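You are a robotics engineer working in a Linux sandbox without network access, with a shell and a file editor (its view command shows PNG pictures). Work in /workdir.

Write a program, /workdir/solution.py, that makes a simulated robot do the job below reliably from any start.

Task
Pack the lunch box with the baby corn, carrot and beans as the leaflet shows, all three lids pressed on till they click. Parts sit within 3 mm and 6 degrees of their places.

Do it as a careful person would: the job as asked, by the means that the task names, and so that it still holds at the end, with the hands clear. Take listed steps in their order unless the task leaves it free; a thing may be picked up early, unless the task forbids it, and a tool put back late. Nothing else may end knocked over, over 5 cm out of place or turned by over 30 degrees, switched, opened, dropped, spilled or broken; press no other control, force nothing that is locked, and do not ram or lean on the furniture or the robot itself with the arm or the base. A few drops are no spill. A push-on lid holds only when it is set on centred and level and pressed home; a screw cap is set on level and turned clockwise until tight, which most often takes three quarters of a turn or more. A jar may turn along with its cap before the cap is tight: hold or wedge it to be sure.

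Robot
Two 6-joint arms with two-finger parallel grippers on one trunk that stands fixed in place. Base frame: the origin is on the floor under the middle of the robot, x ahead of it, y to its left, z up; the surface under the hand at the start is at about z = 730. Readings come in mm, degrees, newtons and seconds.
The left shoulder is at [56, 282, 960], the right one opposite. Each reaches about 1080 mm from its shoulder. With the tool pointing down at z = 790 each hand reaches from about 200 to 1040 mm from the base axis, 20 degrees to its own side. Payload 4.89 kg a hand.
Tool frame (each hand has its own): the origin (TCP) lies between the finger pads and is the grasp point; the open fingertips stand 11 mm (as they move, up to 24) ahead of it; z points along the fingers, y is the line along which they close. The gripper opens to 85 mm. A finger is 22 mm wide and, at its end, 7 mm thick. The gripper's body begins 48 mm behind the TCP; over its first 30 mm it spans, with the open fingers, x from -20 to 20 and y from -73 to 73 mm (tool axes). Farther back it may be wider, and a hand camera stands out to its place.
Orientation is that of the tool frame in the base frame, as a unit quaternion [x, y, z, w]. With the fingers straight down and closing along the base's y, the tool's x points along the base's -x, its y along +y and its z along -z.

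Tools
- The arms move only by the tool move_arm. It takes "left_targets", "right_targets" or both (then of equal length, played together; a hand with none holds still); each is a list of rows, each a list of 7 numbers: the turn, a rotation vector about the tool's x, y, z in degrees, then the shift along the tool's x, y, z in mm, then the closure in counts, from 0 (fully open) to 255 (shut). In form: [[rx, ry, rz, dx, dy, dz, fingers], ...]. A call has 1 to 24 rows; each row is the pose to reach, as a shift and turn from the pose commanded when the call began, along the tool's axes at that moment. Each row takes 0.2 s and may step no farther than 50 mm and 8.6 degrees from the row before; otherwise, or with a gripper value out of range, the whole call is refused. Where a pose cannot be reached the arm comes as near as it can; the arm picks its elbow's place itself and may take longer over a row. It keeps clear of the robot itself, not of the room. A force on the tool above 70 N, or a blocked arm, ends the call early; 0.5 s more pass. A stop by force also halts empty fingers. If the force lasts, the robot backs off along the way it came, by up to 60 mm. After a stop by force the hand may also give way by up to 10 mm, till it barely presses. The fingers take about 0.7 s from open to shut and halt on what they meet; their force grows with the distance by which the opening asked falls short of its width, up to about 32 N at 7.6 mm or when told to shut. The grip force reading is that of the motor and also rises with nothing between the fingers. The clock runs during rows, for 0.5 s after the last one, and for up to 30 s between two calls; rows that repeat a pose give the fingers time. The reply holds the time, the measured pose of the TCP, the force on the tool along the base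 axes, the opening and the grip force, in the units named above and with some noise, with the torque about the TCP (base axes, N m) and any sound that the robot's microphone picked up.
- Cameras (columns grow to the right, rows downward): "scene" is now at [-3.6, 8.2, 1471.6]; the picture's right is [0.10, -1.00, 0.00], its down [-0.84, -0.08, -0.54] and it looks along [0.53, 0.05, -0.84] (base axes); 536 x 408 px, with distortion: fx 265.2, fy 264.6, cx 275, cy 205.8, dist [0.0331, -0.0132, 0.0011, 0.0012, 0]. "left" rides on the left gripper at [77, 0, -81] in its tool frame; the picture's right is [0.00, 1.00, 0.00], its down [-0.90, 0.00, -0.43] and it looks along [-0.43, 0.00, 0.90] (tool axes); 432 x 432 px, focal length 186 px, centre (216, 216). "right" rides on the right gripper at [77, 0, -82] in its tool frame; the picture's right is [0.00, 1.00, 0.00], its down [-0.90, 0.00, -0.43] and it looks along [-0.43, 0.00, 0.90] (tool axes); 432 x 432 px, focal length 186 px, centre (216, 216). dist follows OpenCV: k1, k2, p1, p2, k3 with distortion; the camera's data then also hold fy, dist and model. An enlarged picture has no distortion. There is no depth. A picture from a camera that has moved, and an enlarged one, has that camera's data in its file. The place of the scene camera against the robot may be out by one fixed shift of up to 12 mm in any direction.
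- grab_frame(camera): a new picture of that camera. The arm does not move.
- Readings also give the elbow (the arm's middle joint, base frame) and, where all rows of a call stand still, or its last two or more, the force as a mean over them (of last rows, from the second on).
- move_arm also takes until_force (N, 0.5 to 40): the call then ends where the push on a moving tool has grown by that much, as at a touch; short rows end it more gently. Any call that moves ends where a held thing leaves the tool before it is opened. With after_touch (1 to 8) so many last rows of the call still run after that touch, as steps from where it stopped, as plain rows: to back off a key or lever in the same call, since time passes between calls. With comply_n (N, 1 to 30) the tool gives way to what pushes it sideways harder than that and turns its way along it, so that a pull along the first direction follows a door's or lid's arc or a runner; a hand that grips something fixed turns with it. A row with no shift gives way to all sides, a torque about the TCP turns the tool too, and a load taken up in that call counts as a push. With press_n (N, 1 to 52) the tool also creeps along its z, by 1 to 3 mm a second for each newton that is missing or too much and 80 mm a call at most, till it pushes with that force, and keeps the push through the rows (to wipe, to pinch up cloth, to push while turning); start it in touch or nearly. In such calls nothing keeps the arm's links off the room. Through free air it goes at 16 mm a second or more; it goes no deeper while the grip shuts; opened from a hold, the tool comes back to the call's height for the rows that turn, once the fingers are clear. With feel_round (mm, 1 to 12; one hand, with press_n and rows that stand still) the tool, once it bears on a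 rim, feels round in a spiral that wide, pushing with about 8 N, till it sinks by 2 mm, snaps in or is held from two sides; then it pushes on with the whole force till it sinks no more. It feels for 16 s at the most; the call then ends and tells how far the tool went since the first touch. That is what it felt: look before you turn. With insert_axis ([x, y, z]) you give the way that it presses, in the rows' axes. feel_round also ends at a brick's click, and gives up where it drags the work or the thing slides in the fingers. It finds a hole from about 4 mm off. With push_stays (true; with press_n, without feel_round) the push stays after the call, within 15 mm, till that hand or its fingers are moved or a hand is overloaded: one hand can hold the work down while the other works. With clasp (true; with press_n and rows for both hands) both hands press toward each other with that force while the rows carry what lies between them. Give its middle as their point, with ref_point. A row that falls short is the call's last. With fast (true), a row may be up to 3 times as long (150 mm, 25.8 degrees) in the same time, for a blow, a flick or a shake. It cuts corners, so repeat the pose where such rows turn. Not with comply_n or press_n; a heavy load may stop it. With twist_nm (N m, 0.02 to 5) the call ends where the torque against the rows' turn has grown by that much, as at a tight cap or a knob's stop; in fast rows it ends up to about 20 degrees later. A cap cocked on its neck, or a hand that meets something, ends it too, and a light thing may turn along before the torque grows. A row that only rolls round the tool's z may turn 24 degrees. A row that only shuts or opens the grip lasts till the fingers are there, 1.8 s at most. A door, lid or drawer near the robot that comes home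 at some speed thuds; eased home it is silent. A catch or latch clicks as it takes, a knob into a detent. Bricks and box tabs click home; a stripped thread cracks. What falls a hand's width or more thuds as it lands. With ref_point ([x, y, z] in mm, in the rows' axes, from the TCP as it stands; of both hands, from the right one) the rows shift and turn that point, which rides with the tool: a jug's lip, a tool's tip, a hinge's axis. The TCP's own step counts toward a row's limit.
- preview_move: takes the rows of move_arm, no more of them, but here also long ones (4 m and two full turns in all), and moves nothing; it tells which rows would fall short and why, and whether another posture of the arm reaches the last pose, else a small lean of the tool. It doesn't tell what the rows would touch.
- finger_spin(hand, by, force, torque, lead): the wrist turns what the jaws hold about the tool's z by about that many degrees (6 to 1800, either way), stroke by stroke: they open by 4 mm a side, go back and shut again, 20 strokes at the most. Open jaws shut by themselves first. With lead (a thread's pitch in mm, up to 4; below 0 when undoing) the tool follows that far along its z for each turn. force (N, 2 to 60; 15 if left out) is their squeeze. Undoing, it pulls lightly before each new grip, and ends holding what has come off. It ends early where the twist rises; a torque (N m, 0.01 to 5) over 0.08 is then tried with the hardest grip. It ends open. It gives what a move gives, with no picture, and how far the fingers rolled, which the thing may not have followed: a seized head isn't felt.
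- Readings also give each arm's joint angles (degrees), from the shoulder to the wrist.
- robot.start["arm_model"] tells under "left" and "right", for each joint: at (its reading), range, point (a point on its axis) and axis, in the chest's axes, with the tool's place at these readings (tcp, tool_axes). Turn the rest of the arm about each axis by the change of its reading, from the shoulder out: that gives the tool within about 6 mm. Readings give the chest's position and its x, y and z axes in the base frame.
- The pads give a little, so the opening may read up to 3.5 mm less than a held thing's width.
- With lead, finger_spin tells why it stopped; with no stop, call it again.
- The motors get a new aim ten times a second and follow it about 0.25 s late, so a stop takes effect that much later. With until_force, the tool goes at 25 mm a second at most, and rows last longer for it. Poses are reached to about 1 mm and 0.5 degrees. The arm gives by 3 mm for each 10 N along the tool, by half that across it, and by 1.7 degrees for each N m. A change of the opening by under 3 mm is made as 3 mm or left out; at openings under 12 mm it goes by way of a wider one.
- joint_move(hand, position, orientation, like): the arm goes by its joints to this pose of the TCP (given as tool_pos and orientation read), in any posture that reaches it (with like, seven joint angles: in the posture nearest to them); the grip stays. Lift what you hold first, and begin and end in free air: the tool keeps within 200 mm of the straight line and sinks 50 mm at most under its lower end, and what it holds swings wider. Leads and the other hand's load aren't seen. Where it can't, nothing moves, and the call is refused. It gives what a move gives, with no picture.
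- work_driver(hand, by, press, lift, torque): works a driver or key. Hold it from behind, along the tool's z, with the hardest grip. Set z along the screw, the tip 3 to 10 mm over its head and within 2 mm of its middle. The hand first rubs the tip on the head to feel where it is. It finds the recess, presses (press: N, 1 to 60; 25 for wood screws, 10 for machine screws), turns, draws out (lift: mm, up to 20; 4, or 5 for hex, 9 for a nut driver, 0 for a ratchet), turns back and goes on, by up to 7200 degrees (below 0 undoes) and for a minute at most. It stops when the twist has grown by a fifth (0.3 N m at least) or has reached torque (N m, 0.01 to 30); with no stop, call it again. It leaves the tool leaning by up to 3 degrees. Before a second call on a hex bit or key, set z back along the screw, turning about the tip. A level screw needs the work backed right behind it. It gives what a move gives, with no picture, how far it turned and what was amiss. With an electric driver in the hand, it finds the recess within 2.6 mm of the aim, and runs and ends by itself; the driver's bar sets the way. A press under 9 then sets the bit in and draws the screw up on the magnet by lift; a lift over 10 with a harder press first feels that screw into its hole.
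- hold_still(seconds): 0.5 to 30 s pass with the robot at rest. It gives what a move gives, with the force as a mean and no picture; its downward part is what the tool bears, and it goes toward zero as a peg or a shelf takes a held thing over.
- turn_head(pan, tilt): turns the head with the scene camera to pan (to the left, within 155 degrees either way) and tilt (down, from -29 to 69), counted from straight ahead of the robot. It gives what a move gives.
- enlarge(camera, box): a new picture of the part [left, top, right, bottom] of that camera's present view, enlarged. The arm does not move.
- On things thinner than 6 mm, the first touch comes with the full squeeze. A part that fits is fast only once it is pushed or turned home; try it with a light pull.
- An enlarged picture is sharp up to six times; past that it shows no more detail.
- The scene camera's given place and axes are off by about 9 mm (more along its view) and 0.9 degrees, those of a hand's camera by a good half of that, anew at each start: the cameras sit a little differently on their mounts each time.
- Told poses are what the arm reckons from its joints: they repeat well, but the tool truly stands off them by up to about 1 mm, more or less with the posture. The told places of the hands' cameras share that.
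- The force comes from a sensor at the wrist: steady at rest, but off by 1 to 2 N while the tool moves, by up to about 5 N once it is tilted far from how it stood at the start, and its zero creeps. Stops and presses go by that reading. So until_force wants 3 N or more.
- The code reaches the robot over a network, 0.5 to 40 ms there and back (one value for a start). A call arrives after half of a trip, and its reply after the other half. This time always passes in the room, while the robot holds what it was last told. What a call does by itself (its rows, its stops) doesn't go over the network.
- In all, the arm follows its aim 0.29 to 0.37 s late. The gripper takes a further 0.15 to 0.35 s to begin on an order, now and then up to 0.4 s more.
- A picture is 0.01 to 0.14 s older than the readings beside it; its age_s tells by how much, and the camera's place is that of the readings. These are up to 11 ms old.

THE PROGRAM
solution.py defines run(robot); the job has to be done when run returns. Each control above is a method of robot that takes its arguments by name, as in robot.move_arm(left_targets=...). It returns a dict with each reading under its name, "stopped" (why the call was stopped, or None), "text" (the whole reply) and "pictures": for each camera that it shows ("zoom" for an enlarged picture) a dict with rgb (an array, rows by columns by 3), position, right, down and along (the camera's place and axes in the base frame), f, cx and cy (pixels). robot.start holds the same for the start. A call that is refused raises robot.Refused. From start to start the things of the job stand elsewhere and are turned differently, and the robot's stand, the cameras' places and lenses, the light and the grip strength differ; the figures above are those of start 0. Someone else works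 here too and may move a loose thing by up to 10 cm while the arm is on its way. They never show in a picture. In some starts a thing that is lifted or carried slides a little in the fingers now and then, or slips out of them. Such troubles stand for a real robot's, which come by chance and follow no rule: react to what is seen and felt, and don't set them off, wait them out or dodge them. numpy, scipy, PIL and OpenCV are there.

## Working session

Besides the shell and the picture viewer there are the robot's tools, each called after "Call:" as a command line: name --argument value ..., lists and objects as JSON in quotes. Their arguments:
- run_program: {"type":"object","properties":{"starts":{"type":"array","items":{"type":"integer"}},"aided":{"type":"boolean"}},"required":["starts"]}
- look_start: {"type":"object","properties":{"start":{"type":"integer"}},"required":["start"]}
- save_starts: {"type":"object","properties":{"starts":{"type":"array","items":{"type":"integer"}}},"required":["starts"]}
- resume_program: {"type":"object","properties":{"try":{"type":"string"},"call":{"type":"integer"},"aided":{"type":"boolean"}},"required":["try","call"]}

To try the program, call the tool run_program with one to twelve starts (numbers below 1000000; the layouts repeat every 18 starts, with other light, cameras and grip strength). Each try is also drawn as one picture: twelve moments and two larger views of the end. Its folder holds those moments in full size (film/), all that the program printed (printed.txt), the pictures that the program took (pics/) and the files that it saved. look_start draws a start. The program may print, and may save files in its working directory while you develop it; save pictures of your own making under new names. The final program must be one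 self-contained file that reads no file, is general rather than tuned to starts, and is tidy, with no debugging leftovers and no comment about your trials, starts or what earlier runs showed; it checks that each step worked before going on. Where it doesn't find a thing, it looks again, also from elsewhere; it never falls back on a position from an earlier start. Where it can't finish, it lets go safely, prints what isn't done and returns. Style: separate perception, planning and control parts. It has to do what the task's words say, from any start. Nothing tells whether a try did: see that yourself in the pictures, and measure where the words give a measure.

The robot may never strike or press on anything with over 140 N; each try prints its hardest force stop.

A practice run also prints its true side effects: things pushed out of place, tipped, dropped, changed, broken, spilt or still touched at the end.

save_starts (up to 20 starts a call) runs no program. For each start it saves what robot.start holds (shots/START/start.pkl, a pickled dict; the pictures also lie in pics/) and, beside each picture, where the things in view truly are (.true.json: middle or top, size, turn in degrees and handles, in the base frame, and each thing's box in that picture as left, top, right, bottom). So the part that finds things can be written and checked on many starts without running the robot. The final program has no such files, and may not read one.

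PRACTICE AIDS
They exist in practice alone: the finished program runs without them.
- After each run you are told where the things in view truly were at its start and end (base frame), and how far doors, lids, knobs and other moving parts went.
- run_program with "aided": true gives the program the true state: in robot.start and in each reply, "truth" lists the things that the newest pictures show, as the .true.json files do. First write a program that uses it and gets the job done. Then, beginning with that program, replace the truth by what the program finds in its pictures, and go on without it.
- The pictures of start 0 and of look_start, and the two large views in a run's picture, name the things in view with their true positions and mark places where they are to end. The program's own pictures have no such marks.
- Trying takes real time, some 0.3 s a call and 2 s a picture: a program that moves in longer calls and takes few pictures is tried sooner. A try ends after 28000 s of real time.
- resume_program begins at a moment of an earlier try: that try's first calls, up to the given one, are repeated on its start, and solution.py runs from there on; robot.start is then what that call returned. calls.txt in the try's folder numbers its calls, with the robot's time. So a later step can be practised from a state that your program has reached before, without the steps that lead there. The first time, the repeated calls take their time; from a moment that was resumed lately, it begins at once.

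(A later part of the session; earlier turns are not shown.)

Call:
run_program --starts '[100,101,102,103,104,105,106,107,108,109,110,111]'

```text
start 100: the program ran to its end; ended at 560 s after 361 calls; force stops 0; side effects: none; picture: runs/035_start100/film.png
truly, at the start (base frame, mm): divider middle [597.0, 155.0, 757.0], turned 0.0 degrees; divider middle [597.0, 5.0, 757.0], turned 0.0 degrees; baby corn cob middle [558.0, 389.0, 749.0], turned 173.0 degrees; carrot baton middle [615.0, 490.0, 745.0], turned -134.0 degrees; trimmed bean middle [491.0, 482.0, 747.0], turned 57.0 degrees; baby corn cob middle [359.0, 209.0, 749.0], turned -6.0 degrees; carrot baton middle [342.0, 478.0, 748.0], turned 56.0 degrees; trimmed bean middle [662.0, 190.0, 747.0], turned -140.0 degrees; baby corn cob middle [403.0, 449.0, 749.0], turned -95.0 degrees; carrot baton middle [682.0, 373.0, 746.0], turned 165.0 degrees; trimmed bean middle [402.0, 313.0, 747.0], turned 138.0 degrees; sauce pot middle [339.0, 65.0, 753.0], turned -15.0 degrees; short chopstick middle [365.0, -195.0, 754.0], turned -90.0 degrees; short chopstick middle [405.0, -195.0, 754.0], turned -90.0 degrees; sauce pot lid middle [453.0, -170.0, 748.0], turned -90.0 degrees; lunch box lid middle [607.0, -244.0, 752.0], turned 92.0 degrees
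truly, at the end (base frame, mm): divider middle [473.0, 70.0, 761.0], turned 90.0 degrees; divider middle [473.0, 121.0, 761.0], turned -90.0 degrees; baby corn cob middle [473.0, 167.0, 753.0], turned -1.0 degrees; carrot baton middle [615.0, 490.0, 745.0], turned -134.0 degrees; trimmed bean middle [490.0, 483.0, 746.0], turned 57.0 degrees; baby corn cob middle [474.0, 135.0, 753.0], turned 1.0 degrees; carrot baton middle [342.0, 478.0, 748.0], turned 56.0 degrees; trimmed bean middle [662.0, 190.0, 747.0], turned -140.0 degrees; baby corn cob middle [498.0, 285.0, 749.0], turned -45.0 degrees; carrot baton middle [683.0, 373.0, 746.0], turned 165.0 degrees; trimmed bean middle [402.0, 313.0, 747.0], turned 138.0 degrees; sauce pot middle [339.0, 65.0, 753.0], turned -15.0 degrees; short chopstick middle [365.0, -195.0, 754.0], turned -90.0 degrees; short chopstick middle [405.0, -195.0, 754.0], turned -90.0 degrees; sauce pot lid middle [453.0, -170.0, 748.0], turned -90.0 degrees; lunch box lid middle [607.0, -244.0, 752.0], turned 92.0 degrees
236 something is in the way of the baby corn
245 the baby corn has to be taken afresh
268 the baby corn has to be taken afresh
292 the baby corn has to be taken afresh
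314 something is in the way of the baby corn
323 the baby corn has to be taken afresh
349 something is in the way of the baby corn
358 Giving up: the baby corn has to be taken afresh
361 Not done: baby corn, carrot, carrot, carrot, bean, bean, bean, sauce pot, sauce pot lid, b

start 101: the program ran to its end; ended at 872 s after 669 calls; force stops 0; side effects: none; picture: runs/035_start101/film.png
truly, at the start (base frame, mm): divider middle [697.0, 105.0, 757.0], turned 0.0 degrees; divider middle [697.0, -45.0, 757.0], turned 0.0 degrees; baby corn cob middle [527.0, 405.0, 749.0], turned 175.0 degrees; carrot baton middle [474.0, 195.0, 748.0], turned 136.0 degrees; trimmed bean middle [714.0, 327.0, 747.0], turned -176.0 degrees; baby corn cob middle [764.0, 278.0, 749.0], turned 26.0 degrees; carrot baton middle [655.0, 252.0, 748.0], turned -120.0 degrees; trimmed bean middle [413.0, 298.0, 735.0], turned 107.0 degrees; baby corn cob middle [717.0, 446.0, 737.0], turned -165.0 degrees; carrot baton middle [559.0, 442.0, 736.0], turned 4.0 degrees; trimmed bean middle [438.0, 10.0, 747.0], turned 28.0 degrees; sauce pot middle [790.0, 36.0, 748.0], turned 99.0 degrees; short chopstick middle [465.0, -245.0, 754.0], turned -90.0 degrees; short chopstick middle [505.0, -245.0, 754.0], turned -90.0 degrees; sauce pot lid middle [548.0, -267.0, 748.0], turned 79.0 degrees; lunch box lid middle [713.0, -245.0, 752.0], turned -90.0 degrees
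truly, at the end (base frame, mm): divider middle [573.0, 71.0, 761.0], turned 90.0 degrees; divider middle [574.0, 21.0, 761.0], turned -90.0 degrees; baby corn cob middle [574.0, 118.0, 753.0], turned -1.0 degrees; carrot baton middle [573.0, 46.0, 752.0], turned -180.0 degrees; trimmed bean middle [574.0, 10.0, 751.0], turned -180.0 degrees; baby corn cob middle [575.0, 102.0, 753.0], turned 0.0 degrees; carrot baton middle [574.0, 60.0, 752.0], turned -180.0 degrees; trimmed bean middle [574.0, -14.0, 751.0], turned 0.0 degrees; baby corn cob middle [577.0, 86.0, 753.0], turned 1.0 degrees; carrot baton middle [574.0, 32.0, 752.0], turned 0.0 degrees; trimmed bean middle [574.0, -3.0, 751.0], turned 0.0 degrees; sauce pot middle [575.0, -46.0, 757.0], turned 10.0 degrees; short chopstick middle [578.0, 31.0, 795.0], turned -90.0 degrees; short chopstick middle [569.0, 31.0, 795.0], turned -90.0 degrees; sauce pot lid middle [575.0, -46.0, 770.0], turned 5.0 degrees; lunch box lid middle [574.0, 31.0, 792.0], turned -90.0 degrees
289 the carrot has to be taken afresh
669 The lunch box is packed and all three lids clicked.

start 102: the program ran to its end; ended at 572 s after 804 calls; force stops 0; side effects: none; picture: runs/035_start102/film.png
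truly, at the start (base frame, mm): divider middle [747.0, 105.0, 757.0], turned 0.0 degrees; divider middle [747.0, -45.0, 757.0], turned 0.0 degrees; baby corn cob middle [730.0, 356.0, 749.0], turned -79.0 degrees; carrot baton middle [468.0, 412.0, 736.0], turned 80.0 degrees; trimmed bean middle [796.0, 216.0, 747.0], turned -7.0 degrees; baby corn cob middle [767.0, 478.0, 737.0], turned 150.0 degrees; carrot baton middle [551.0, 446.0, 736.0], turned 3.0 degrees; trimmed bean middle [563.0, 342.0, 747.0], turned 112.0 degrees; baby corn cob middle [676.0, 454.0, 743.0], turned 103.0 degrees; carrot baton middle [559.0, 224.0, 748.0], turned 37.0 degrees; trimmed bean middle [812.0, 157.0, 747.0], turned -11.0 degrees; sauce pot middle [508.0, -5.0, 753.0], turned -15.0 degrees; short chopstick middle [515.0, -245.0, 754.0], turned -90.0 degrees; short chopstick middle [555.0, -245.0, 754.0], turned -90.0 degrees; sauce pot lid middle [601.0, -313.0, 748.0], turned 5.0 degrees; lunch box lid middle [776.0, -311.0, 752.0], turned -92.0 degrees
truly, at the end (base frame, mm): divider middle [622.0, 69.0, 761.0], turned 89.0 degrees; divider middle [708.0, -43.0, 744.0], turned -55.0 degrees; baby corn cob middle [730.0, 356.0, 749.0], turned -79.0 degrees; carrot baton middle [468.0, 412.0, 736.0], turned 80.0 degrees; trimmed bean middle [796.0, 216.0, 747.0], turned -7.0 degrees; baby corn cob middle [767.0, 478.0, 737.0], turned 150.0 degrees; carrot baton middle [551.0, 446.0, 736.0], turned 3.0 degrees; trimmed bean middle [563.0, 342.0, 747.0], turned 112.0 degrees; baby corn cob middle [676.0, 454.0, 743.0], turned 103.0 degrees; carrot baton middle [559.0, 224.0, 748.0], turned 37.0 degrees; trimmed bean middle [812.0, 157.0, 747.0], turned -11.0 degrees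; sauce pot middle [508.0, -5.0, 753.0], turned -15.0 degrees; short chopstick middle [515.0, -245.0, 754.0], turned -90.0 degrees; short chopstick middle [555.0, -245.0, 754.0], turned -90.0 degrees; sauce pot lid middle [601.0, -313.0, 748.0], turned 5.0 degrees; lunch box lid middle [776.0, -311.0, 752.0], turned -92.0 degrees
116 row 10 (left): the held thing left the tool
155 the divider is not where it was
266 the divider is not where it was
375 the divider is not where it was
483 the divider is not where it was
587 the divider is not where it was
697 the divider is not where it was
801 Giving up: the divider is not where it was
804 Not done: divider, baby corn, baby corn, baby corn, carrot, carrot, carrot, bean, bean, be

start 103: the program ran to its end; ended at 808 s after 629 calls; force stops 0; side effects: none; picture: runs/035_start103/film.png
truly, at the start (base frame, mm): divider middle [647.0, 105.0, 757.0], turned 0.0 degrees; divider middle [647.0, -45.0, 757.0], turned 0.0 degrees; baby corn cob middle [509.0, 250.0, 749.0], turned 94.0 degrees; carrot baton middle [410.0, 448.0, 743.0], turned -35.0 degrees; trimmed bean middle [369.0, 220.0, 735.0], turned 102.0 degrees; baby corn cob middle [582.0, 168.0, 749.0], turned -171.0 degrees; carrot baton middle [408.0, 128.0, 748.0], turned -162.0 degrees; trimmed bean middle [601.0, 50.0, 747.0], turned -97.0 degrees; baby corn cob middle [614.0, 426.0, 749.0], turned 15.0 degrees; carrot baton middle [512.0, 351.0, 748.0], turned 83.0 degrees; trimmed bean middle [441.0, 350.0, 747.0], turned 40.0 degrees; sauce pot middle [402.0, -65.0, 753.0], turned -28.0 degrees; short chopstick middle [415.0, -245.0, 754.0], turned -90.0 degrees; short chopstick middle [455.0, -245.0, 754.0], turned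 -90.0 degrees; sauce pot lid middle [503.0, -220.0, 748.0], turned -90.0 degrees; lunch box lid middle [664.0, -222.0, 752.0], turned -86.0 degrees
truly, at the end (base frame, mm): divider middle [524.0, 19.0, 761.0], turned 90.0 degrees; divider middle [524.0, 69.0, 761.0], turned -90.0 degrees; baby corn cob middle [525.0, 84.0, 753.0], turned 1.0 degrees; carrot baton middle [523.0, 45.0, 752.0], turned 179.0 degrees; trimmed bean middle [372.0, 219.0, 735.0], turned 99.0 degrees; baby corn cob middle [525.0, 100.0, 753.0], turned 0.0 degrees; carrot baton middle [524.0, 29.0, 752.0], turned 180.0 degrees; trimmed bean middle [525.0, -16.0, 751.0], turned 0.0 degrees; baby corn cob middle [524.0, 116.0, 753.0], turned -1.0 degrees; carrot baton middle [524.0, 58.0, 752.0], turned 0.0 degrees; trimmed bean middle [524.0, 8.0, 751.0], turned 0.0 degrees; sauce pot middle [402.0, -65.0, 753.0], turned -28.0 degrees; short chopstick middle [415.0, -245.0, 754.0], turned -90.0 degrees; short chopstick middle [455.0, -245.0, 754.0], turned -90.0 degrees; sauce pot lid middle [503.0, -220.0, 748.0], turned -90.0 degrees; lunch box lid middle [664.0, -222.0, 752.0], turned -86.0 degrees
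350 row 4 (left): the held thing left the tool
358 the bean has to be taken afresh
380 row 3 (left): the held thing left the tool
388 the bean has to be taken afresh
409 the fingers missed the bean
514 the bean has to be taken afresh
552 the fingers missed the bean
566 row 1 (left): the held thing left the tool
576 the fingers cannot get at the bean
586 the fingers cannot get at the bean
596 the fingers cannot get at the bean
606 the fingers cannot get at the bean
616 the fingers cannot get at the bean
626 Giving up: the fingers cannot get at the bean
629 Not done: bean, sauce pot, sauce pot lid, box lid, chopstick, chopstick, chopstick cover

start 104: the program ran to its end; ended at 867 s after 639 calls; force stops 0; side effects: none; picture: runs/035_start104/film.png
truly, at the start (base frame, mm): divider middle [697.0, 5.0, 757.0], turned 0.0 degrees; divider middle [697.0, -145.0, 757.0], turned 0.0 degrees; baby corn cob middle [578.0, 218.0, 749.0], turned 81.0 degrees; carrot baton middle [518.0, 258.0, 748.0], turned 131.0 degrees; trimmed bean middle [522.0, 349.0, 743.0], turned 112.0 degrees; baby corn cob middle [799.0, -35.0, 737.0], turned 79.0 degrees; carrot baton middle [752.0, 127.0, 748.0], turned -141.0 degrees; trimmed bean middle [464.0, -61.0, 747.0], turned 37.0 degrees; baby corn cob middle [709.0, 197.0, 749.0], turned 18.0 degrees; carrot baton middle [458.0, 36.0, 748.0], turned 75.0 degrees; trimmed bean middle [579.0, 130.0, 747.0], turned -14.0 degrees; sauce pot middle [754.0, -186.0, 753.0], turned -36.0 degrees; short chopstick middle [465.0, -345.0, 754.0], turned -90.0 degrees; short chopstick middle [505.0, -345.0, 754.0], turned -90.0 degrees; sauce pot lid middle [553.0, -320.0, 748.0], turned -90.0 degrees; lunch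 box lid middle [713.0, -345.0, 752.0], turned -90.0 degrees
truly, at the end (base frame, mm): divider middle [573.0, -79.0, 761.0], turned -90.0 degrees; divider middle [573.0, -29.0, 761.0], turned -90.0 degrees; baby corn cob middle [575.0, 2.0, 753.0], turned 0.0 degrees; carrot baton middle [574.0, -53.0, 752.0], turned -180.0 degrees; trimmed bean middle [573.0, -102.0, 751.0], turned 0.0 degrees; baby corn cob middle [574.0, 18.0, 753.0], turned -1.0 degrees; carrot baton middle [574.0, -40.0, 752.0], turned -180.0 degrees; trimmed bean middle [573.0, -90.0, 751.0], turned 0.0 degrees; baby corn cob middle [576.0, -14.0, 753.0], turned 2.0 degrees; carrot baton middle [574.0, -69.0, 752.0], turned 180.0 degrees; trimmed bean middle [574.0, -114.0, 751.0], turned 0.0 degrees; sauce pot middle [573.0, -148.0, 757.0], turned -76.0 degrees; sauce pot lid middle [573.0, -148.0, 770.0], turned -145.0 degrees; lunch box lid middle [573.0, -69.0, 792.0], turned -90.0 degrees; chopstick cover middle [573.0, -69.0, 798.0], turned -90.0 degrees
133 the fingers missed the baby corn
639 The lunch box is packed and all three lids clicked.

start 105: the program ran to its end; ended at 1303 s after 921 calls; force stops 0; side effects: none; picture: runs/035_start105/film.png
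truly, at the start (base frame, mm): divider middle [697.0, 105.0, 757.0], turned 0.0 degrees; divider middle [697.0, -45.0, 757.0], turned 0.0 degrees; baby corn cob middle [741.0, 345.0, 749.0], turned 180.0 degrees; carrot baton middle [609.0, 287.0, 748.0], turned -97.0 degrees; trimmed bean middle [635.0, 175.0, 747.0], turned 165.0 degrees; baby corn cob middle [659.0, 447.0, 737.0], turned -178.0 degrees; carrot baton middle [514.0, 423.0, 748.0], turned 36.0 degrees; trimmed bean middle [438.0, 252.0, 747.0], turned -148.0 degrees; baby corn cob middle [724.0, 376.0, 749.0], turned -175.0 degrees; carrot baton middle [747.0, 68.0, 748.0], turned 46.0 degrees; trimmed bean middle [413.0, 94.0, 735.0], turned 98.0 degrees; sauce pot middle [462.0, -55.0, 753.0], turned -52.0 degrees; short chopstick middle [465.0, -245.0, 754.0], turned -90.0 degrees; short chopstick middle [505.0, -245.0, 754.0], turned -90.0 degrees; sauce pot lid middle [553.0, -220.0, 748.0], turned -90.0 degrees; lunch box lid middle [713.0, -245.0, 752.0], turned -90.0 degrees
truly, at the end (base frame, mm): divider middle [571.0, 67.0, 761.0], turned 88.0 degrees; divider middle [569.0, 18.0, 761.0], turned 88.0 degrees; baby corn cob middle [573.0, 99.0, 753.0], turned -2.0 degrees; carrot baton middle [571.0, 43.0, 752.0], turned 177.0 degrees; trimmed bean middle [568.0, -18.0, 751.0], turned 178.0 degrees; baby corn cob middle [575.0, 82.0, 753.0], turned -1.0 degrees; carrot baton middle [570.0, 28.0, 752.0], turned 177.0 degrees; trimmed bean middle [569.0, 7.0, 751.0], turned 177.0 degrees; baby corn cob middle [573.0, 114.0, 753.0], turned -2.0 degrees; carrot baton middle [570.0, 58.0, 752.0], turned -2.0 degrees; trimmed bean middle [568.0, -5.0, 751.0], turned -2.0 degrees; sauce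 pot middle [566.0, -51.0, 757.0], turned -65.0 degrees; short chopstick middle [564.0, 28.0, 795.0], turned -92.0 degrees; short chopstick middle [574.0, 27.0, 795.0], turned -92.0 degrees; sauce pot lid middle [566.0, -51.0, 770.0], turned -143.0 degrees; lunch box lid middle [569.0, 27.0, 792.0], turned -92.0 degrees
188 something is in the way of the baby corn
196 something is in the way of the baby corn
263 something is in the way of the baby corn
271 something is in the way of the baby corn
372 something is in the way of the carrot
383 something is in the way of the carrot
579 the fingers met something on the way to the sauce pot lid
743 the chopstick cover does not go in
760 the chopstick cover does not go in
798 the chopstick cover does not go in
813 the chopstick cover does not go in
848 the chopstick cover does not go in
864 the chopstick cover does not go in
898 the chopstick cover does not go in
913 Giving up: the chopstick cover does not go in
921 Not done: chopstick cover

start 106: the program ran to its end; ended at 967 s after 707 calls; force stops 0; side effects: none; picture: runs/035_start106/film.png
truly, at the start (base frame, mm): divider middle [647.0, 55.0, 757.0], turned 0.0 degrees; divider middle [647.0, -95.0, 757.0], turned 0.0 degrees; baby corn cob middle [735.0, 356.0, 745.0], turned 18.0 degrees; carrot baton middle [495.0, 379.0, 748.0], turned 31.0 degrees; trimmed bean middle [648.0, 397.0, 743.0], turned 72.0 degrees; baby corn cob middle [663.0, 195.0, 749.0], turned 123.0 degrees; carrot baton middle [410.0, 8.0, 748.0], turned -141.0 degrees; trimmed bean middle [644.0, 278.0, 747.0], turned -5.0 degrees; baby corn cob middle [566.0, 146.0, 749.0], turned -103.0 degrees; carrot baton middle [409.0, 104.0, 748.0], turned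 -14.0 degrees; trimmed bean middle [539.0, 303.0, 747.0], turned 119.0 degrees; sauce pot middle [401.0, -91.0, 753.0], turned 76.0 degrees; short chopstick middle [415.0, -295.0, 754.0], turned -90.0 degrees; short chopstick middle [455.0, -295.0, 754.0], turned -90.0 degrees; sauce pot lid middle [503.0, -270.0, 748.0], turned -90.0 degrees; lunch box lid middle [674.0, -383.0, 752.0], turned 72.0 degrees
truly, at the end (base frame, mm): divider middle [523.0, 20.0, 761.0], turned 90.0 degrees; divider middle [523.0, -30.0, 761.0], turned -90.0 degrees; baby corn cob middle [523.0, 54.0, 753.0], turned 1.0 degrees; carrot baton middle [524.0, -19.0, 752.0], turned 0.0 degrees; trimmed bean middle [523.0, -53.0, 751.0], turned 1.0 degrees; baby corn cob middle [524.0, 67.0, 753.0], turned -2.0 degrees; carrot baton middle [523.0, 10.0, 752.0], turned 180.0 degrees; trimmed bean middle [524.0, -40.0, 751.0], turned 0.0 degrees; baby corn cob middle [527.0, 36.0, 753.0], turned 1.0 degrees; carrot baton middle [523.0, -5.0, 752.0], turned 180.0 degrees; trimmed bean middle [524.0, -65.0, 751.0], turned 180.0 degrees; sauce pot middle [525.0, -98.0, 757.0], turned 75.0 degrees; sauce pot lid middle [525.0, -98.0, 770.0], turned -140.0 degrees; lunch box lid middle [523.0, -20.0, 792.0], turned 90.0 degrees; chopstick cover middle [523.0, -20.0, 798.0], turned -90.0 degrees
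252 something is in the way of the carrot
261 something is in the way of the carrot
348 something is in the way of the carrot
357 something is in the way of the carrot
458 something is in the way of the bean
707 Not done: baby corn (lies off its place)

start 107: the program ran to its end; ended at 910 s after 770 calls; force stops 0; side effects: none; picture: runs/035_start107/film.png
truly, at the start (base frame, mm): divider middle [747.0, 5.0, 757.0], turned 0.0 degrees; divider middle [747.0, -145.0, 757.0], turned 0.0 degrees; baby corn cob middle [744.0, 224.0, 749.0], turned -173.0 degrees; carrot baton middle [777.0, 88.0, 748.0], turned 96.0 degrees; trimmed bean middle [532.0, 214.0, 747.0], turned -174.0 degrees; baby corn cob middle [883.0, 164.0, 737.0], turned -89.0 degrees; carrot baton middle [468.0, 80.0, 736.0], turned 93.0 degrees; trimmed bean middle [563.0, 345.0, 743.0], turned 59.0 degrees; baby corn cob middle [785.0, -31.0, 749.0], turned 86.0 degrees; carrot baton middle [616.0, 145.0, 748.0], turned 161.0 degrees; trimmed bean middle [512.0, 86.0, 747.0], turned 108.0 degrees; sauce pot middle [469.0, -121.0, 748.0], turned -151.0 degrees; short chopstick middle [515.0, -345.0, 754.0], turned -90.0 degrees; short chopstick middle [555.0, -345.0, 754.0], turned -90.0 degrees; sauce pot lid middle [603.0, -320.0, 748.0], turned -90.0 degrees; lunch box lid middle [779.0, -444.0, 751.0], turned -95.0 degrees
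truly, at the end (base frame, mm): divider middle [624.0, -30.0, 761.0], turned 90.0 degrees; divider middle [624.0, -80.0, 761.0], turned -90.0 degrees; baby corn cob middle [624.0, 17.0, 753.0], turned -1.0 degrees; carrot baton middle [624.0, -55.0, 752.0], turned -180.0 degrees; trimmed bean middle [624.0, -91.0, 751.0], turned 180.0 degrees; baby corn cob middle [625.0, 0.0, 753.0], turned 0.0 degrees; carrot baton middle [624.0, -41.0, 752.0], turned 0.0 degrees; trimmed bean middle [622.0, -104.0, 751.0], turned 1.0 degrees; baby corn cob middle [626.0, -16.0, 753.0], turned 1.0 degrees; carrot baton middle [624.0, -70.0, 752.0], turned -180.0 degrees; trimmed bean middle [623.0, -115.0, 751.0], turned -180.0 degrees; sauce pot lid middle [624.0, -149.0, 770.0], turned -146.0 degrees; lunch box lid middle [623.0, -70.0, 792.0], turned 90.0 degrees; chopstick cover middle [623.0, -70.0, 798.0], turned -90.0 degrees
139 the divider is not where it was
770 The lunch box is packed and all three lids clicked.

start 108: the program ran to its end; ended at 681 s after 850 calls; force stops 0; side effects: none; picture: runs/035_start108/film.png
truly, at the start (base frame, mm): divider middle [597.0, 55.0, 757.0], turned 0.0 degrees; divider middle [597.0, -95.0, 757.0], turned 0.0 degrees; baby corn cob middle [404.0, 251.0, 749.0], turned -67.0 degrees; carrot baton middle [475.0, 290.0, 748.0], turned 63.0 degrees; trimmed bean middle [585.0, 401.0, 735.0], turned 0.0 degrees; baby corn cob middle [542.0, 195.0, 749.0], turned 171.0 degrees; carrot baton middle [361.0, 390.0, 745.0], turned 76.0 degrees; trimmed bean middle [360.0, 41.0, 747.0], turned -57.0 degrees; baby corn cob middle [672.0, 286.0, 749.0], turned 27.0 degrees; carrot baton middle [367.0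, -61.0, 748.0], turned -82.0 degrees; trimmed bean middle [455.0, 382.0, 747.0], turned -128.0 degrees; sauce pot middle [319.0, -265.0, 748.0], turned -138.0 degrees; short chopstick middle [365.0, -295.0, 754.0], turned -90.0 degrees; short chopstick middle [405.0, -295.0, 754.0], turned -90.0 degrees; sauce pot lid middle [449.0, -344.0, 748.0], turned 179.0 degrees; lunch box lid middle [646.0, -342.0, 752.0], turned 7.0 degrees
truly, at the end (base frame, mm): divider middle [459.0, 63.0, 761.0], turned 91.0 degrees; divider middle [465.0, 121.0, 782.0], turned -89.0 degrees; baby corn cob middle [404.0, 251.0, 749.0], turned -67.0 degrees; carrot baton middle [475.0, 290.0, 748.0], turned 63.0 degrees; trimmed bean middle [585.0, 401.0, 735.0], turned 0.0 degrees; baby corn cob middle [542.0, 195.0, 749.0], turned 171.0 degrees; carrot baton middle [361.0, 391.0, 745.0], turned 75.0 degrees; trimmed bean middle [360.0, 41.0, 747.0], turned -57.0 degrees; baby corn cob middle [672.0, 286.0, 749.0], turned 27.0 degrees; carrot baton middle [367.0, -61.0, 748.0], turned -82.0 degrees; trimmed bean middle [454.0, 383.0, 746.0], turned -129.0 degrees; sauce pot middle [318.0, -265.0, 748.0], turned -138.0 degrees; short chopstick middle [365.0, -295.0, 754.0], turned -90.0 degrees; short chopstick middle [405.0, -295.0, 754.0], turned -90.0 degrees; sauce pot lid middle [449.0, -344.0, 748.0], turned 179.0 degrees; lunch box lid middle [646.0, -342.0, 752.0], turned 7.0 degrees
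99 the divider does not go in
121 the divider does not go in
158 the divider is not where it was
173 row 9 (left): the held thing left the tool
194 the box is not where it was
264 the divider is not where it was
364 the divider is not where it was
453 the fingers missed the divider
508 the divider is not where it was
598 the fingers missed the divider
652 the divider is not where it was
750 the divider is not where it was
847 Giving up: the divider is not where it was
850 Not done: divider, baby corn, baby corn, baby corn, carrot, carrot, carrot, bean, bean, be

start 109: the program ran to its end; ended at 887 s after 652 calls; force stops 0; side effects: none; picture: runs/035_start109/film.png
truly, at the start (base frame, mm): divider middle [647.0, 5.0, 757.0], turned 0.0 degrees; divider middle [647.0, -145.0, 757.0], turned 0.0 degrees; baby corn cob middle [726.0, 203.0, 748.0], turned -138.0 degrees; carrot baton middle [733.0, 304.0, 745.0], turned 133.0 degrees; trimmed bean middle [435.0, 232.0, 747.0], turned 113.0 degrees; baby corn cob middle [723.0, -33.0, 749.0], turned 54.0 degrees; carrot baton middle [410.0, 42.0, 748.0], turned -40.0 degrees; trimmed bean middle [366.0, 197.0, 735.0], turned -104.0 degrees; baby corn cob middle [627.0, 147.0, 749.0], turned 69.0 degrees; carrot baton middle [400.0, -96.0, 748.0], turned 44.0 degrees; trimmed bean middle [583.0, 347.0, 743.0], turned -105.0 degrees; sauce pot middle [707.0, -190.0, 753.0], turned 43.0 degrees; short chopstick middle [415.0, -345.0, 754.0], turned -90.0 degrees; short chopstick middle [455.0, -345.0, 754.0], turned -90.0 degrees; sauce pot lid middle [503.0, -320.0, 748.0], turned -90.0 degrees; lunch box lid middle [663.0, -345.0, 752.0], turned -90.0 degrees
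truly, at the end (base frame, mm): divider middle [524.0, -29.0, 761.0], turned 90.0 degrees; divider middle [524.0, -78.0, 761.0], turned -90.0 degrees; baby corn cob middle [527.0, -14.0, 753.0], turned 1.0 degrees; carrot baton middle [526.0, -40.0, 752.0], turned -180.0 degrees; trimmed bean middle [525.0, -89.0, 751.0], turned 180.0 degrees; baby corn cob middle [526.0, 2.0, 753.0], turned 0.0 degrees; carrot baton middle [525.0, -68.0, 752.0], turned 0.0 degrees; trimmed bean middle [525.0, -102.0, 751.0], turned 0.0 degrees; baby corn cob middle [526.0, 19.0, 753.0], turned -1.0 degrees; carrot baton middle [525.0, -53.0, 752.0], turned -1.0 degrees; trimmed bean middle [525.0, -114.0, 751.0], turned 180.0 degrees; sauce pot middle [525.0, -147.0, 757.0], turned 14.0 degrees; short chopstick middle [529.0, -68.0, 795.0], turned -90.0 degrees; short chopstick middle [519.0, -68.0, 795.0], turned -90.0 degrees; sauce pot lid middle [525.0, -147.0, 770.0], turned -147.0 degrees; lunch box lid middle [525.0, -69.0, 792.0], turned -90.0 degrees
652 The lunch box is packed and all three lids clicked.

start 110: the program ran to its end; ended at 937 s after 720 calls; force stops 0; side effects: none; picture: runs/035_start110/film.png
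truly, at the start (base frame, mm): divider middle [597.0, -45.0, 757.0], turned 0.0 degrees; divider middle [597.0, -195.0, 757.0], turned 0.0 degrees; baby corn cob middle [642.0, 231.0, 749.0], turned 56.0 degrees; carrot baton middle [632.0, 125.0, 748.0], turned -70.0 degrees; trimmed bean middle [440.0, 259.0, 747.0], turned 2.0 degrees; baby corn cob middle [551.0, 137.0, 749.0], turned -149.0 degrees; carrot baton middle [534.0, 285.0, 747.0], turned -111.0 degrees; trimmed bean middle [377.0, 207.0, 747.0], turned 12.0 degrees; baby corn cob middle [697.0, 7.0, 737.0], turned 79.0 degrees; carrot baton middle [343.0, -81.0, 748.0], turned -68.0 degrees; trimmed bean middle [434.0, 148.0, 747.0], turned -35.0 degrees; sauce pot middle [339.0, -217.0, 753.0], turned 109.0 degrees; short chopstick middle [365.0, -395.0, 754.0], turned -90.0 degrees; short chopstick middle [405.0, -395.0, 754.0], turned -90.0 degrees; sauce pot lid middle [453.0, -370.0, 748.0], turned -90.0 degrees; lunch box lid middle [613.0, -395.0, 752.0], turned -90.0 degrees
truly, at the end (base frame, mm): divider middle [472.0, -81.0, 761.0], turned 90.0 degrees; divider middle [473.0, -131.0, 761.0], turned -90.0 degrees; baby corn cob middle [475.0, -49.0, 753.0], turned 0.0 degrees; carrot baton middle [473.0, -91.0, 752.0], turned 1.0 degrees; trimmed bean middle [473.0, -154.0, 751.0], turned 1.0 degrees; baby corn cob middle [473.0, -33.0, 753.0], turned 1.0 degrees; carrot baton middle [472.0, -119.0, 752.0], turned -178.0 degrees; trimmed bean middle [473.0, -166.0, 751.0], turned 0.0 degrees; baby corn cob middle [473.0, -66.0, 753.0], turned 2.0 degrees; carrot baton middle [473.0, -104.0, 752.0], turned 0.0 degrees; trimmed bean middle [473.0, -140.0, 751.0], turned 0.0 degrees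; sauce pot middle [473.0, -199.0, 757.0], turned 119.0 degrees; sauce pot lid middle [473.0, -199.0, 770.0], turned -150.0 degrees; lunch box lid middle [473.0, -120.0, 792.0], turned -90.0 degrees; chopstick cover middle [473.0, -120.0, 798.0], turned -90.0 degrees; lunch box middle [473.0, -120.0, 764.0], turned -90.0 degrees
720 The lunch box is packed and all three lids clicked.

start 111: the program ran to its end; ended at 798 s after 625 calls; force stops 0; side effects: none; picture: runs/035_start111/film.png
truly, at the start (base frame, mm): divider middle [747.0, 105.0, 757.0], turned 0.0 degrees; divider middle [747.0, -45.0, 757.0], turned 0.0 degrees; baby corn cob middle [735.0, 405.0, 749.0], turned -122.0 degrees; carrot baton middle [541.0, 232.0, 748.0], turned -103.0 degrees; trimmed bean middle [512.0, 310.0, 747.0], turned 32.0 degrees; baby corn cob middle [843.0, 415.0, 743.0], turned 39.0 degrees; carrot baton middle [776.0, 311.0, 748.0], turned -144.0 degrees; trimmed bean middle [522.0, 415.0, 747.0], turned 156.0 degrees; baby corn cob middle [646.0, 176.0, 749.0], turned -144.0 degrees; carrot baton middle [487.0, 92.0, 748.0], turned 89.0 degrees; trimmed bean middle [608.0, 445.0, 744.0], turned 102.0 degrees; sauce pot middle [490.0, 4.0, 753.0], turned 0.0 degrees; short chopstick middle [515.0, -245.0, 754.0], turned -90.0 degrees; short chopstick middle [555.0, -245.0, 754.0], turned -90.0 degrees; sauce pot lid middle [603.0, -220.0, 748.0], turned -90.0 degrees; lunch box lid middle [792.0, -319.0, 752.0], turned 68.0 degrees
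truly, at the end (base frame, mm): divider middle [624.0, 70.0, 761.0], turned 90.0 degrees; divider middle [624.0, 20.0, 761.0], turned -90.0 degrees; baby corn cob middle [624.0, 117.0, 753.0], turned -1.0 degrees; carrot baton middle [624.0, 31.0, 752.0], turned -180.0 degrees; trimmed bean middle [625.0, -15.0, 751.0], turned 0.0 degrees; baby corn cob middle [625.0, 85.0, 753.0], turned -2.0 degrees; carrot baton middle [624.0, 59.0, 752.0], turned -180.0 degrees; trimmed bean middle [624.0, 10.0, 751.0], turned -180.0 degrees; baby corn cob middle [626.0, 101.0, 753.0], turned 0.0 degrees; carrot baton middle [624.0, 45.0, 752.0], turned 180.0 degrees; trimmed bean middle [625.0, -2.0, 751.0], turned 0.0 degrees; sauce pot middle [625.0, -48.0, 757.0], turned 11.0 degrees; short chopstick middle [619.0, 30.0, 795.0], turned -90.0 degrees; short chopstick middle [628.0, 30.0, 795.0], turned -90.0 degrees; sauce pot lid middle [625.0, -48.0, 770.0], turned -140.0 degrees; lunch box lid middle [624.0, 30.0, 792.0], turned 90.0 degrees
625 The lunch box is packed and all three lids clicked.
```

```bash
cd /workdir && ls runs | tail -20 && wc -l src/* && cat src/00_head* src/05_parts*
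```

```text
033_start25
033_start26
034_start10
034_start13
034_start15
034_start3
034_start6
034_start7
035_start100
035_start101
035_start102
035_start103
035_start104
035_start105
035_start106
035_start107
035_start108
035_start109
035_start110
035_start111
   80 src/00_head.py
  154 src/05_parts.py
  354 src/10_perception.py
  332 src/20_planning.py
  230 src/30_control.py
  477 src/40_task.py
 1627 total
"""Packs the lunch box as its leaflet shows and presses the three lids on till they click.

Units are mm, degrees and newtons. A pose is a 4x4 matrix in the base frame. The pose of a
hand is that of its tool turned upright: z points away from the fingers, which close along y,
and the camera rides on the -x side.
"""
import re
from collections import Counter
from contextlib import suppress
from copy import copy
from dataclasses import dataclass
from itertools import combinations, groupby, islice, product

import cv2
import numpy as np
from scipy import ndimage
from scipy.optimize import least_squares
from scipy.spatial.transform import Rotation


class Setback(Exception):
    """A step did not work; it may work when it is tried afresh."""


# ---------------------------------------------------------------------------------- geometry

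def frame(x=0.0, y=0.0, z=0.0, yaw=0.0, pitch=0.0, roll=0.0):
    """The pose with this origin, turned about z, then its own y, then its own x."""
    angles = np.radians([yaw, pitch, roll])
    (ca, cb, cc), (sa, sb, sc) = np.cos(angles), np.sin(angles)
    return np.array([[ca * cb, ca * sb * sc - sa * cc, ca * sb * cc + sa * sc, x],
                     [sa * cb, sa * sb * sc + ca * cc, sa * sb * cc - ca * sc, y],
                     [-sb, cb * sc, cb * cc, z],
                     [0.0, 0.0, 0.0, 1.0]])


def coords(pose):
    """The six arguments of frame() that give this pose."""
    angles = [np.arctan2(pose[1, 0], pose[0, 0]), -np.arcsin(np.clip(pose[2, 0], -1, 1)),
              np.arctan2(pose[2, 1], pose[2, 2])]
    return np.r_[pose[:3, 3], np.degrees(angles)]


def inverse(pose):
    return np.linalg.inv(pose)


def apply(pose, points):
    return np.asarray(points) @ pose[:3, :3].T + pose[:3, 3]


def raised(pose, by):
    return frame(z=by) @ pose


def at_height(pose, z):
    return raised(pose, z - pose[2, 3])


def levelled(pose):
    return frame(*coords(pose)[:4])


def tilt(pose):
    return float(np.degrees(np.arccos(np.clip(pose[2, 2], -1, 1))))


def apart(a, b):
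    """The level distance between two poses."""
    return float(np.hypot(*(a[:2, 3] - b[:2, 3])))


def wrapped(angle, period=360.0):
    return (angle + period / 2) % period - period / 2


HALF_TURN = frame(yaw=180)
UPRIGHT = frame(pitch=180)      # from a tool's frame to its hand's, and back


# ------------------------------------------------------------------- the parts and their places

TABLE_Z, BOARD_Z = 730.0, 742.0
FULL_OPENING = 85.2
LET_GO = 4.0                    # the fingers open by this much to let a part go
CAMERA_SPOT = (-77.0, 0.0, 81.0)
PARTITION_Y = -54.5


def slab(length, width, bottom, top, corner=0.0):
    """The corner points of an upright block, its upright edges rounded with this radius."""
    ring = [(sx * (length / 2 - corner) + corner * np.cos(angle),
             sy * (width / 2 - corner) + corner * np.sin(angle))
            for quarter, (sx, sy) in enumerate([(1, 1), (-1, 1), (-1, -1), (1, -1)])
            for angle in np.radians(90 * quarter + np.linspace(0, 90, 4 if corner else 1))]
    return np.array([(x, y, z) for z in (bottom, top) for x, y in ring])


def bevelled(length, width, height, bevel):
    return np.vstack([slab(length, width, bevel - height / 2, height / 2 - bevel),
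                      slab(length - 2 * bevel, width - 2 * bevel, -height / 2, height / 2)])


def turned(profile, sides=12):
    """Points on a body that is round about x; the profile holds pairs of x and radius."""
    angles = np.arange(sides) * 2 * np.pi / sides
    return np.array([(x, r * np.cos(a), r * np.sin(a)) for x, r in profile for a in angles])


def tapered(length, thick, thin):
    """Points on a stick along x whose section is a square with blunt corners."""
    section = np.vstack([slab(0, 1, -0.35, 0.35), slab(0, 0.7, -0.5, 0.5)])
    return np.vstack([section * thick - (length / 2, 0, 0), section * thin + (length / 2, 0, 0)])


def disc(profile):
    """Points on a body that is round about z."""
    return turned(profile, 36)[:, [1, 2, 0]]


@dataclass(frozen=True, eq=False)
class Kind:
    """A sort of thing. Its origin is its middle, and the fingers take it across its y.

    A block is given by the x and y of its middle, the z of its top, its length and its width.
    """
    name: str
    tint: str
    size: tuple
    shape: np.ndarray       # points whose outline is what a camera sees in that tint
    spread: tuple           # how far its z, yaw, pitch and roll may lie from a first guess
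    period: float = 180.0   # it looks the same after this turn about z
    dim_foot: bool = False  # only its top edges show sharply
    fringe: "Kind" = None   # a second outline of it, in another tint
    girth: float = 0.0      # the opening of fingers that hold it
    taper: float = 0.0      # how much less that is for each mm ahead of its middle
    bite: float = 0.0       # the z down to which the fingertips take it
    lever: float = 0.0      # it is taken this far from its middle, and set down on its other end
    rolls: bool = False     # its section is an octagon
    body: tuple = ()        # its blocks, unless it is a single one
    holder: tuple = ()      # the blocks of the rack or rest in which it is laid out
    perch: float = 0.0      # how far above the board that holds it

    @property
    def round(self):
        return self.size[0] == self.size[1]

    @property
    def food(self):
        return self in FOODS

    @property
    def face(self):
        """The width of the face on which it lies."""
        return self.width_at(self.girth / 2)

    def width_at(self, z):
        return min(self.girth, np.sqrt(2) * self.girth - 2 * z) if self.rolls else self.girth

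    @property
    def blocks(self):
        if self.rolls:
            return [(0, 0, z, self.size[0], self.width_at(z)) for z in np.linspace(0.2, 0.5, 4) * self.girth]
        return self.body or [(0, 0, self.size[2] / 2, *self.size[:2])]

    @property
    def resting_z(self):
        return BOARD_Z + self.perch + self.size[2] / 2


BOARD = Kind("board", "wood", (337, 797, 12), slab(337, 797, 6, 6), (0, 20, 0, 0))
BOX = Kind("box", "teal", (106, 206, 44), slab(106.3, 206.3, -19, 21.6, 6), (15, 20, 0, 0), dim_foot=True,
           body=((0, 0, -18, 106, 206), (0, PARTITION_Y, 12, 100, 3), (0, -78, -6, 50, 44),
                 (51.5, 0, 22, 3, 206), (-51.5, 0, 22, 3, 206), (0, 101.5, 22, 106, 3), (0, -101.5, 22, 106, 3)))
SHUT_BOX = Kind("shut box", "pale teal", BOX.size, np.vstack([BOX.shape, slab(106, 206, 23, 26)]), BOX.spread,
                dim_foot=True)
DIVIDER = Kind("divider", "white", (99, 3.6, 31), slab(99, 4, -15.5, 15.5), (0.5, 20, 0.5, 1),
               dim_foot=True, girth=3.6, bite=-0.5, holder=((0, 0, -3.5, 60, 15),))
CORN = Kind("baby corn", "yellow", (82, 14.5, 14.4),
            turned([(-41, 6.5), (-37, 7.8), (-10, 7.7), (20, 6.4), (36, 5.1), (41, 2.1)]), (6, 20, 15, 0),
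            period=360, girth=14.4, taper=0.08, bite=-2.5, lever=30, rolls=True)
CARROT = Kind("carrot", "orange", (78, 12, 12), bevelled(78, 12, 12, 0.7), (6, 20, 15, 5),
              girth=12, bite=-0.5, lever=30)
BEAN = Kind("bean", "green", (80, 10.5, 10), turned([(-40, 5.25), (40, 5.25)]), (6, 20, 15, 0),
            girth=10.2, bite=-2.2, lever=30, rolls=True)
POT_WALL = Kind("wall of the sauce pot", "white", (41, 41, 23), disc([(-11.5, 20.6), (11.5, 20.6)]), ())
POT = Kind("sauce pot", "rim", (41, 41, 23), disc([(11.5, 19.2)]), (6, 0, 20, 20), fringe=POT_WALL,
           girth=41, bite=2.5)
POT_LID = Kind("sauce pot lid", "red", (41, 41, 12), disc([(-6, 17.2), (-1, 20.6), (6, 20.6)]),
               (6, 0, 15, 15), girth=41, bite=-1)
LID_PLATE = Kind("plate of the box lid", "pale teal", (206, 106, 4), slab(206, 106, -5.5, -1.5), ())
LID = Kind("box lid", "deep teal", (206, 106, 21), slab(184, 29, -1.5, 10.5), (4, 20, 4, 4), dim_foot=True,
           fringe=LID_PLATE, girth=29, bite=1,
           body=((0, 0, -1.5, 206, 106), (0, 13.1, 10.5, 184, 2.8), (0, -13.1, 10.5, 184, 2.8),
                 (90.6, 0, 10.5, 2.8, 29), (-90.6, 0, 10.5, 2.8, 29)))
CHOPSTICK = Kind("chopstick", "red", (170, 6.5, 7), tapered(170.3, 7.8, 5.5), (6, 20, 4, 0),
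                 period=360, girth=6.5, bite=-3.2, rolls=True,
                 holder=((54, 0, -3.5, 10, 40), (-54, 0, -3.5, 10, 40)), perch=8)
COVER_CORE = Kind("core of the cover", "deep teal", (190, 35.6, 14), slab(189.4, 35.2, -7, 7), (), dim_foot=True)
COVER = Kind("chopstick cover", "teal", (190, 35.6, 14), slab(190, 35.6, -7, 7), (4, 20, 3, 1), dim_foot=True,
             fringe=COVER_CORE, girth=35.6, bite=-4)
FOODS = (CORN, CARROT, BEAN)


@dataclass(frozen=True, eq=False)
class Place:
    """Where the leaflet puts a part: in the frame of the box, or of the part at its base."""
    kind: Kind
    pose: np.ndarray
    vantage: tuple          # the shift of the hand from there at which it sees both part and place
    entry: float = 0.0      # the depth to which it is guided in; a part without one is laid in a row
    clicks: bool = False
    base: "Place" = None


def row(kind, middle, pitch):
    """Three pieces side by side on the box's floor; the middle one goes in last."""
    return [Place(kind, frame(0, middle + side * pitch, kind.size[2] / 2 - 18), (0, 0, 65))
            for side in (1, -1, 0)]


POT_PLACE = Place(POT, frame(0, -78, -6.5, yaw=-90), (-45, 0, 85), entry=40)
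LID_PLACE = Place(LID, frame(z=27.5, yaw=90), (0, 120, 30), entry=6, clicks=True)
LEAFLET = [
    *(Place(DIVIDER, frame(0, y, -2.5), (35, 0, 75), entry=40) for y in (40, -10)),
    *row(CORN, 70.9, 17.2 - 0.9),   # a little closer than drawn, so the middle cob cannot roll far
    *row(CARROT, 14.8, 14.0),
    *row(BEAN, -32.6, 12.4),
    POT_PLACE,
    Place(POT_LID, frame(z=12.5), (55, 0, 45), entry=22, clicks=True, base=POT_PLACE),
    LID_PLACE,
    *(Place(CHOPSTICK, frame(0, y, 3.5, yaw=180), (0, 35, 50), base=LID_PLACE) for y in (4.7, -4.7)),
    Place(COVER, frame(z=6.5), (0, 95, 30), entry=12, clicks=True, base=LID_PLACE),
]
```

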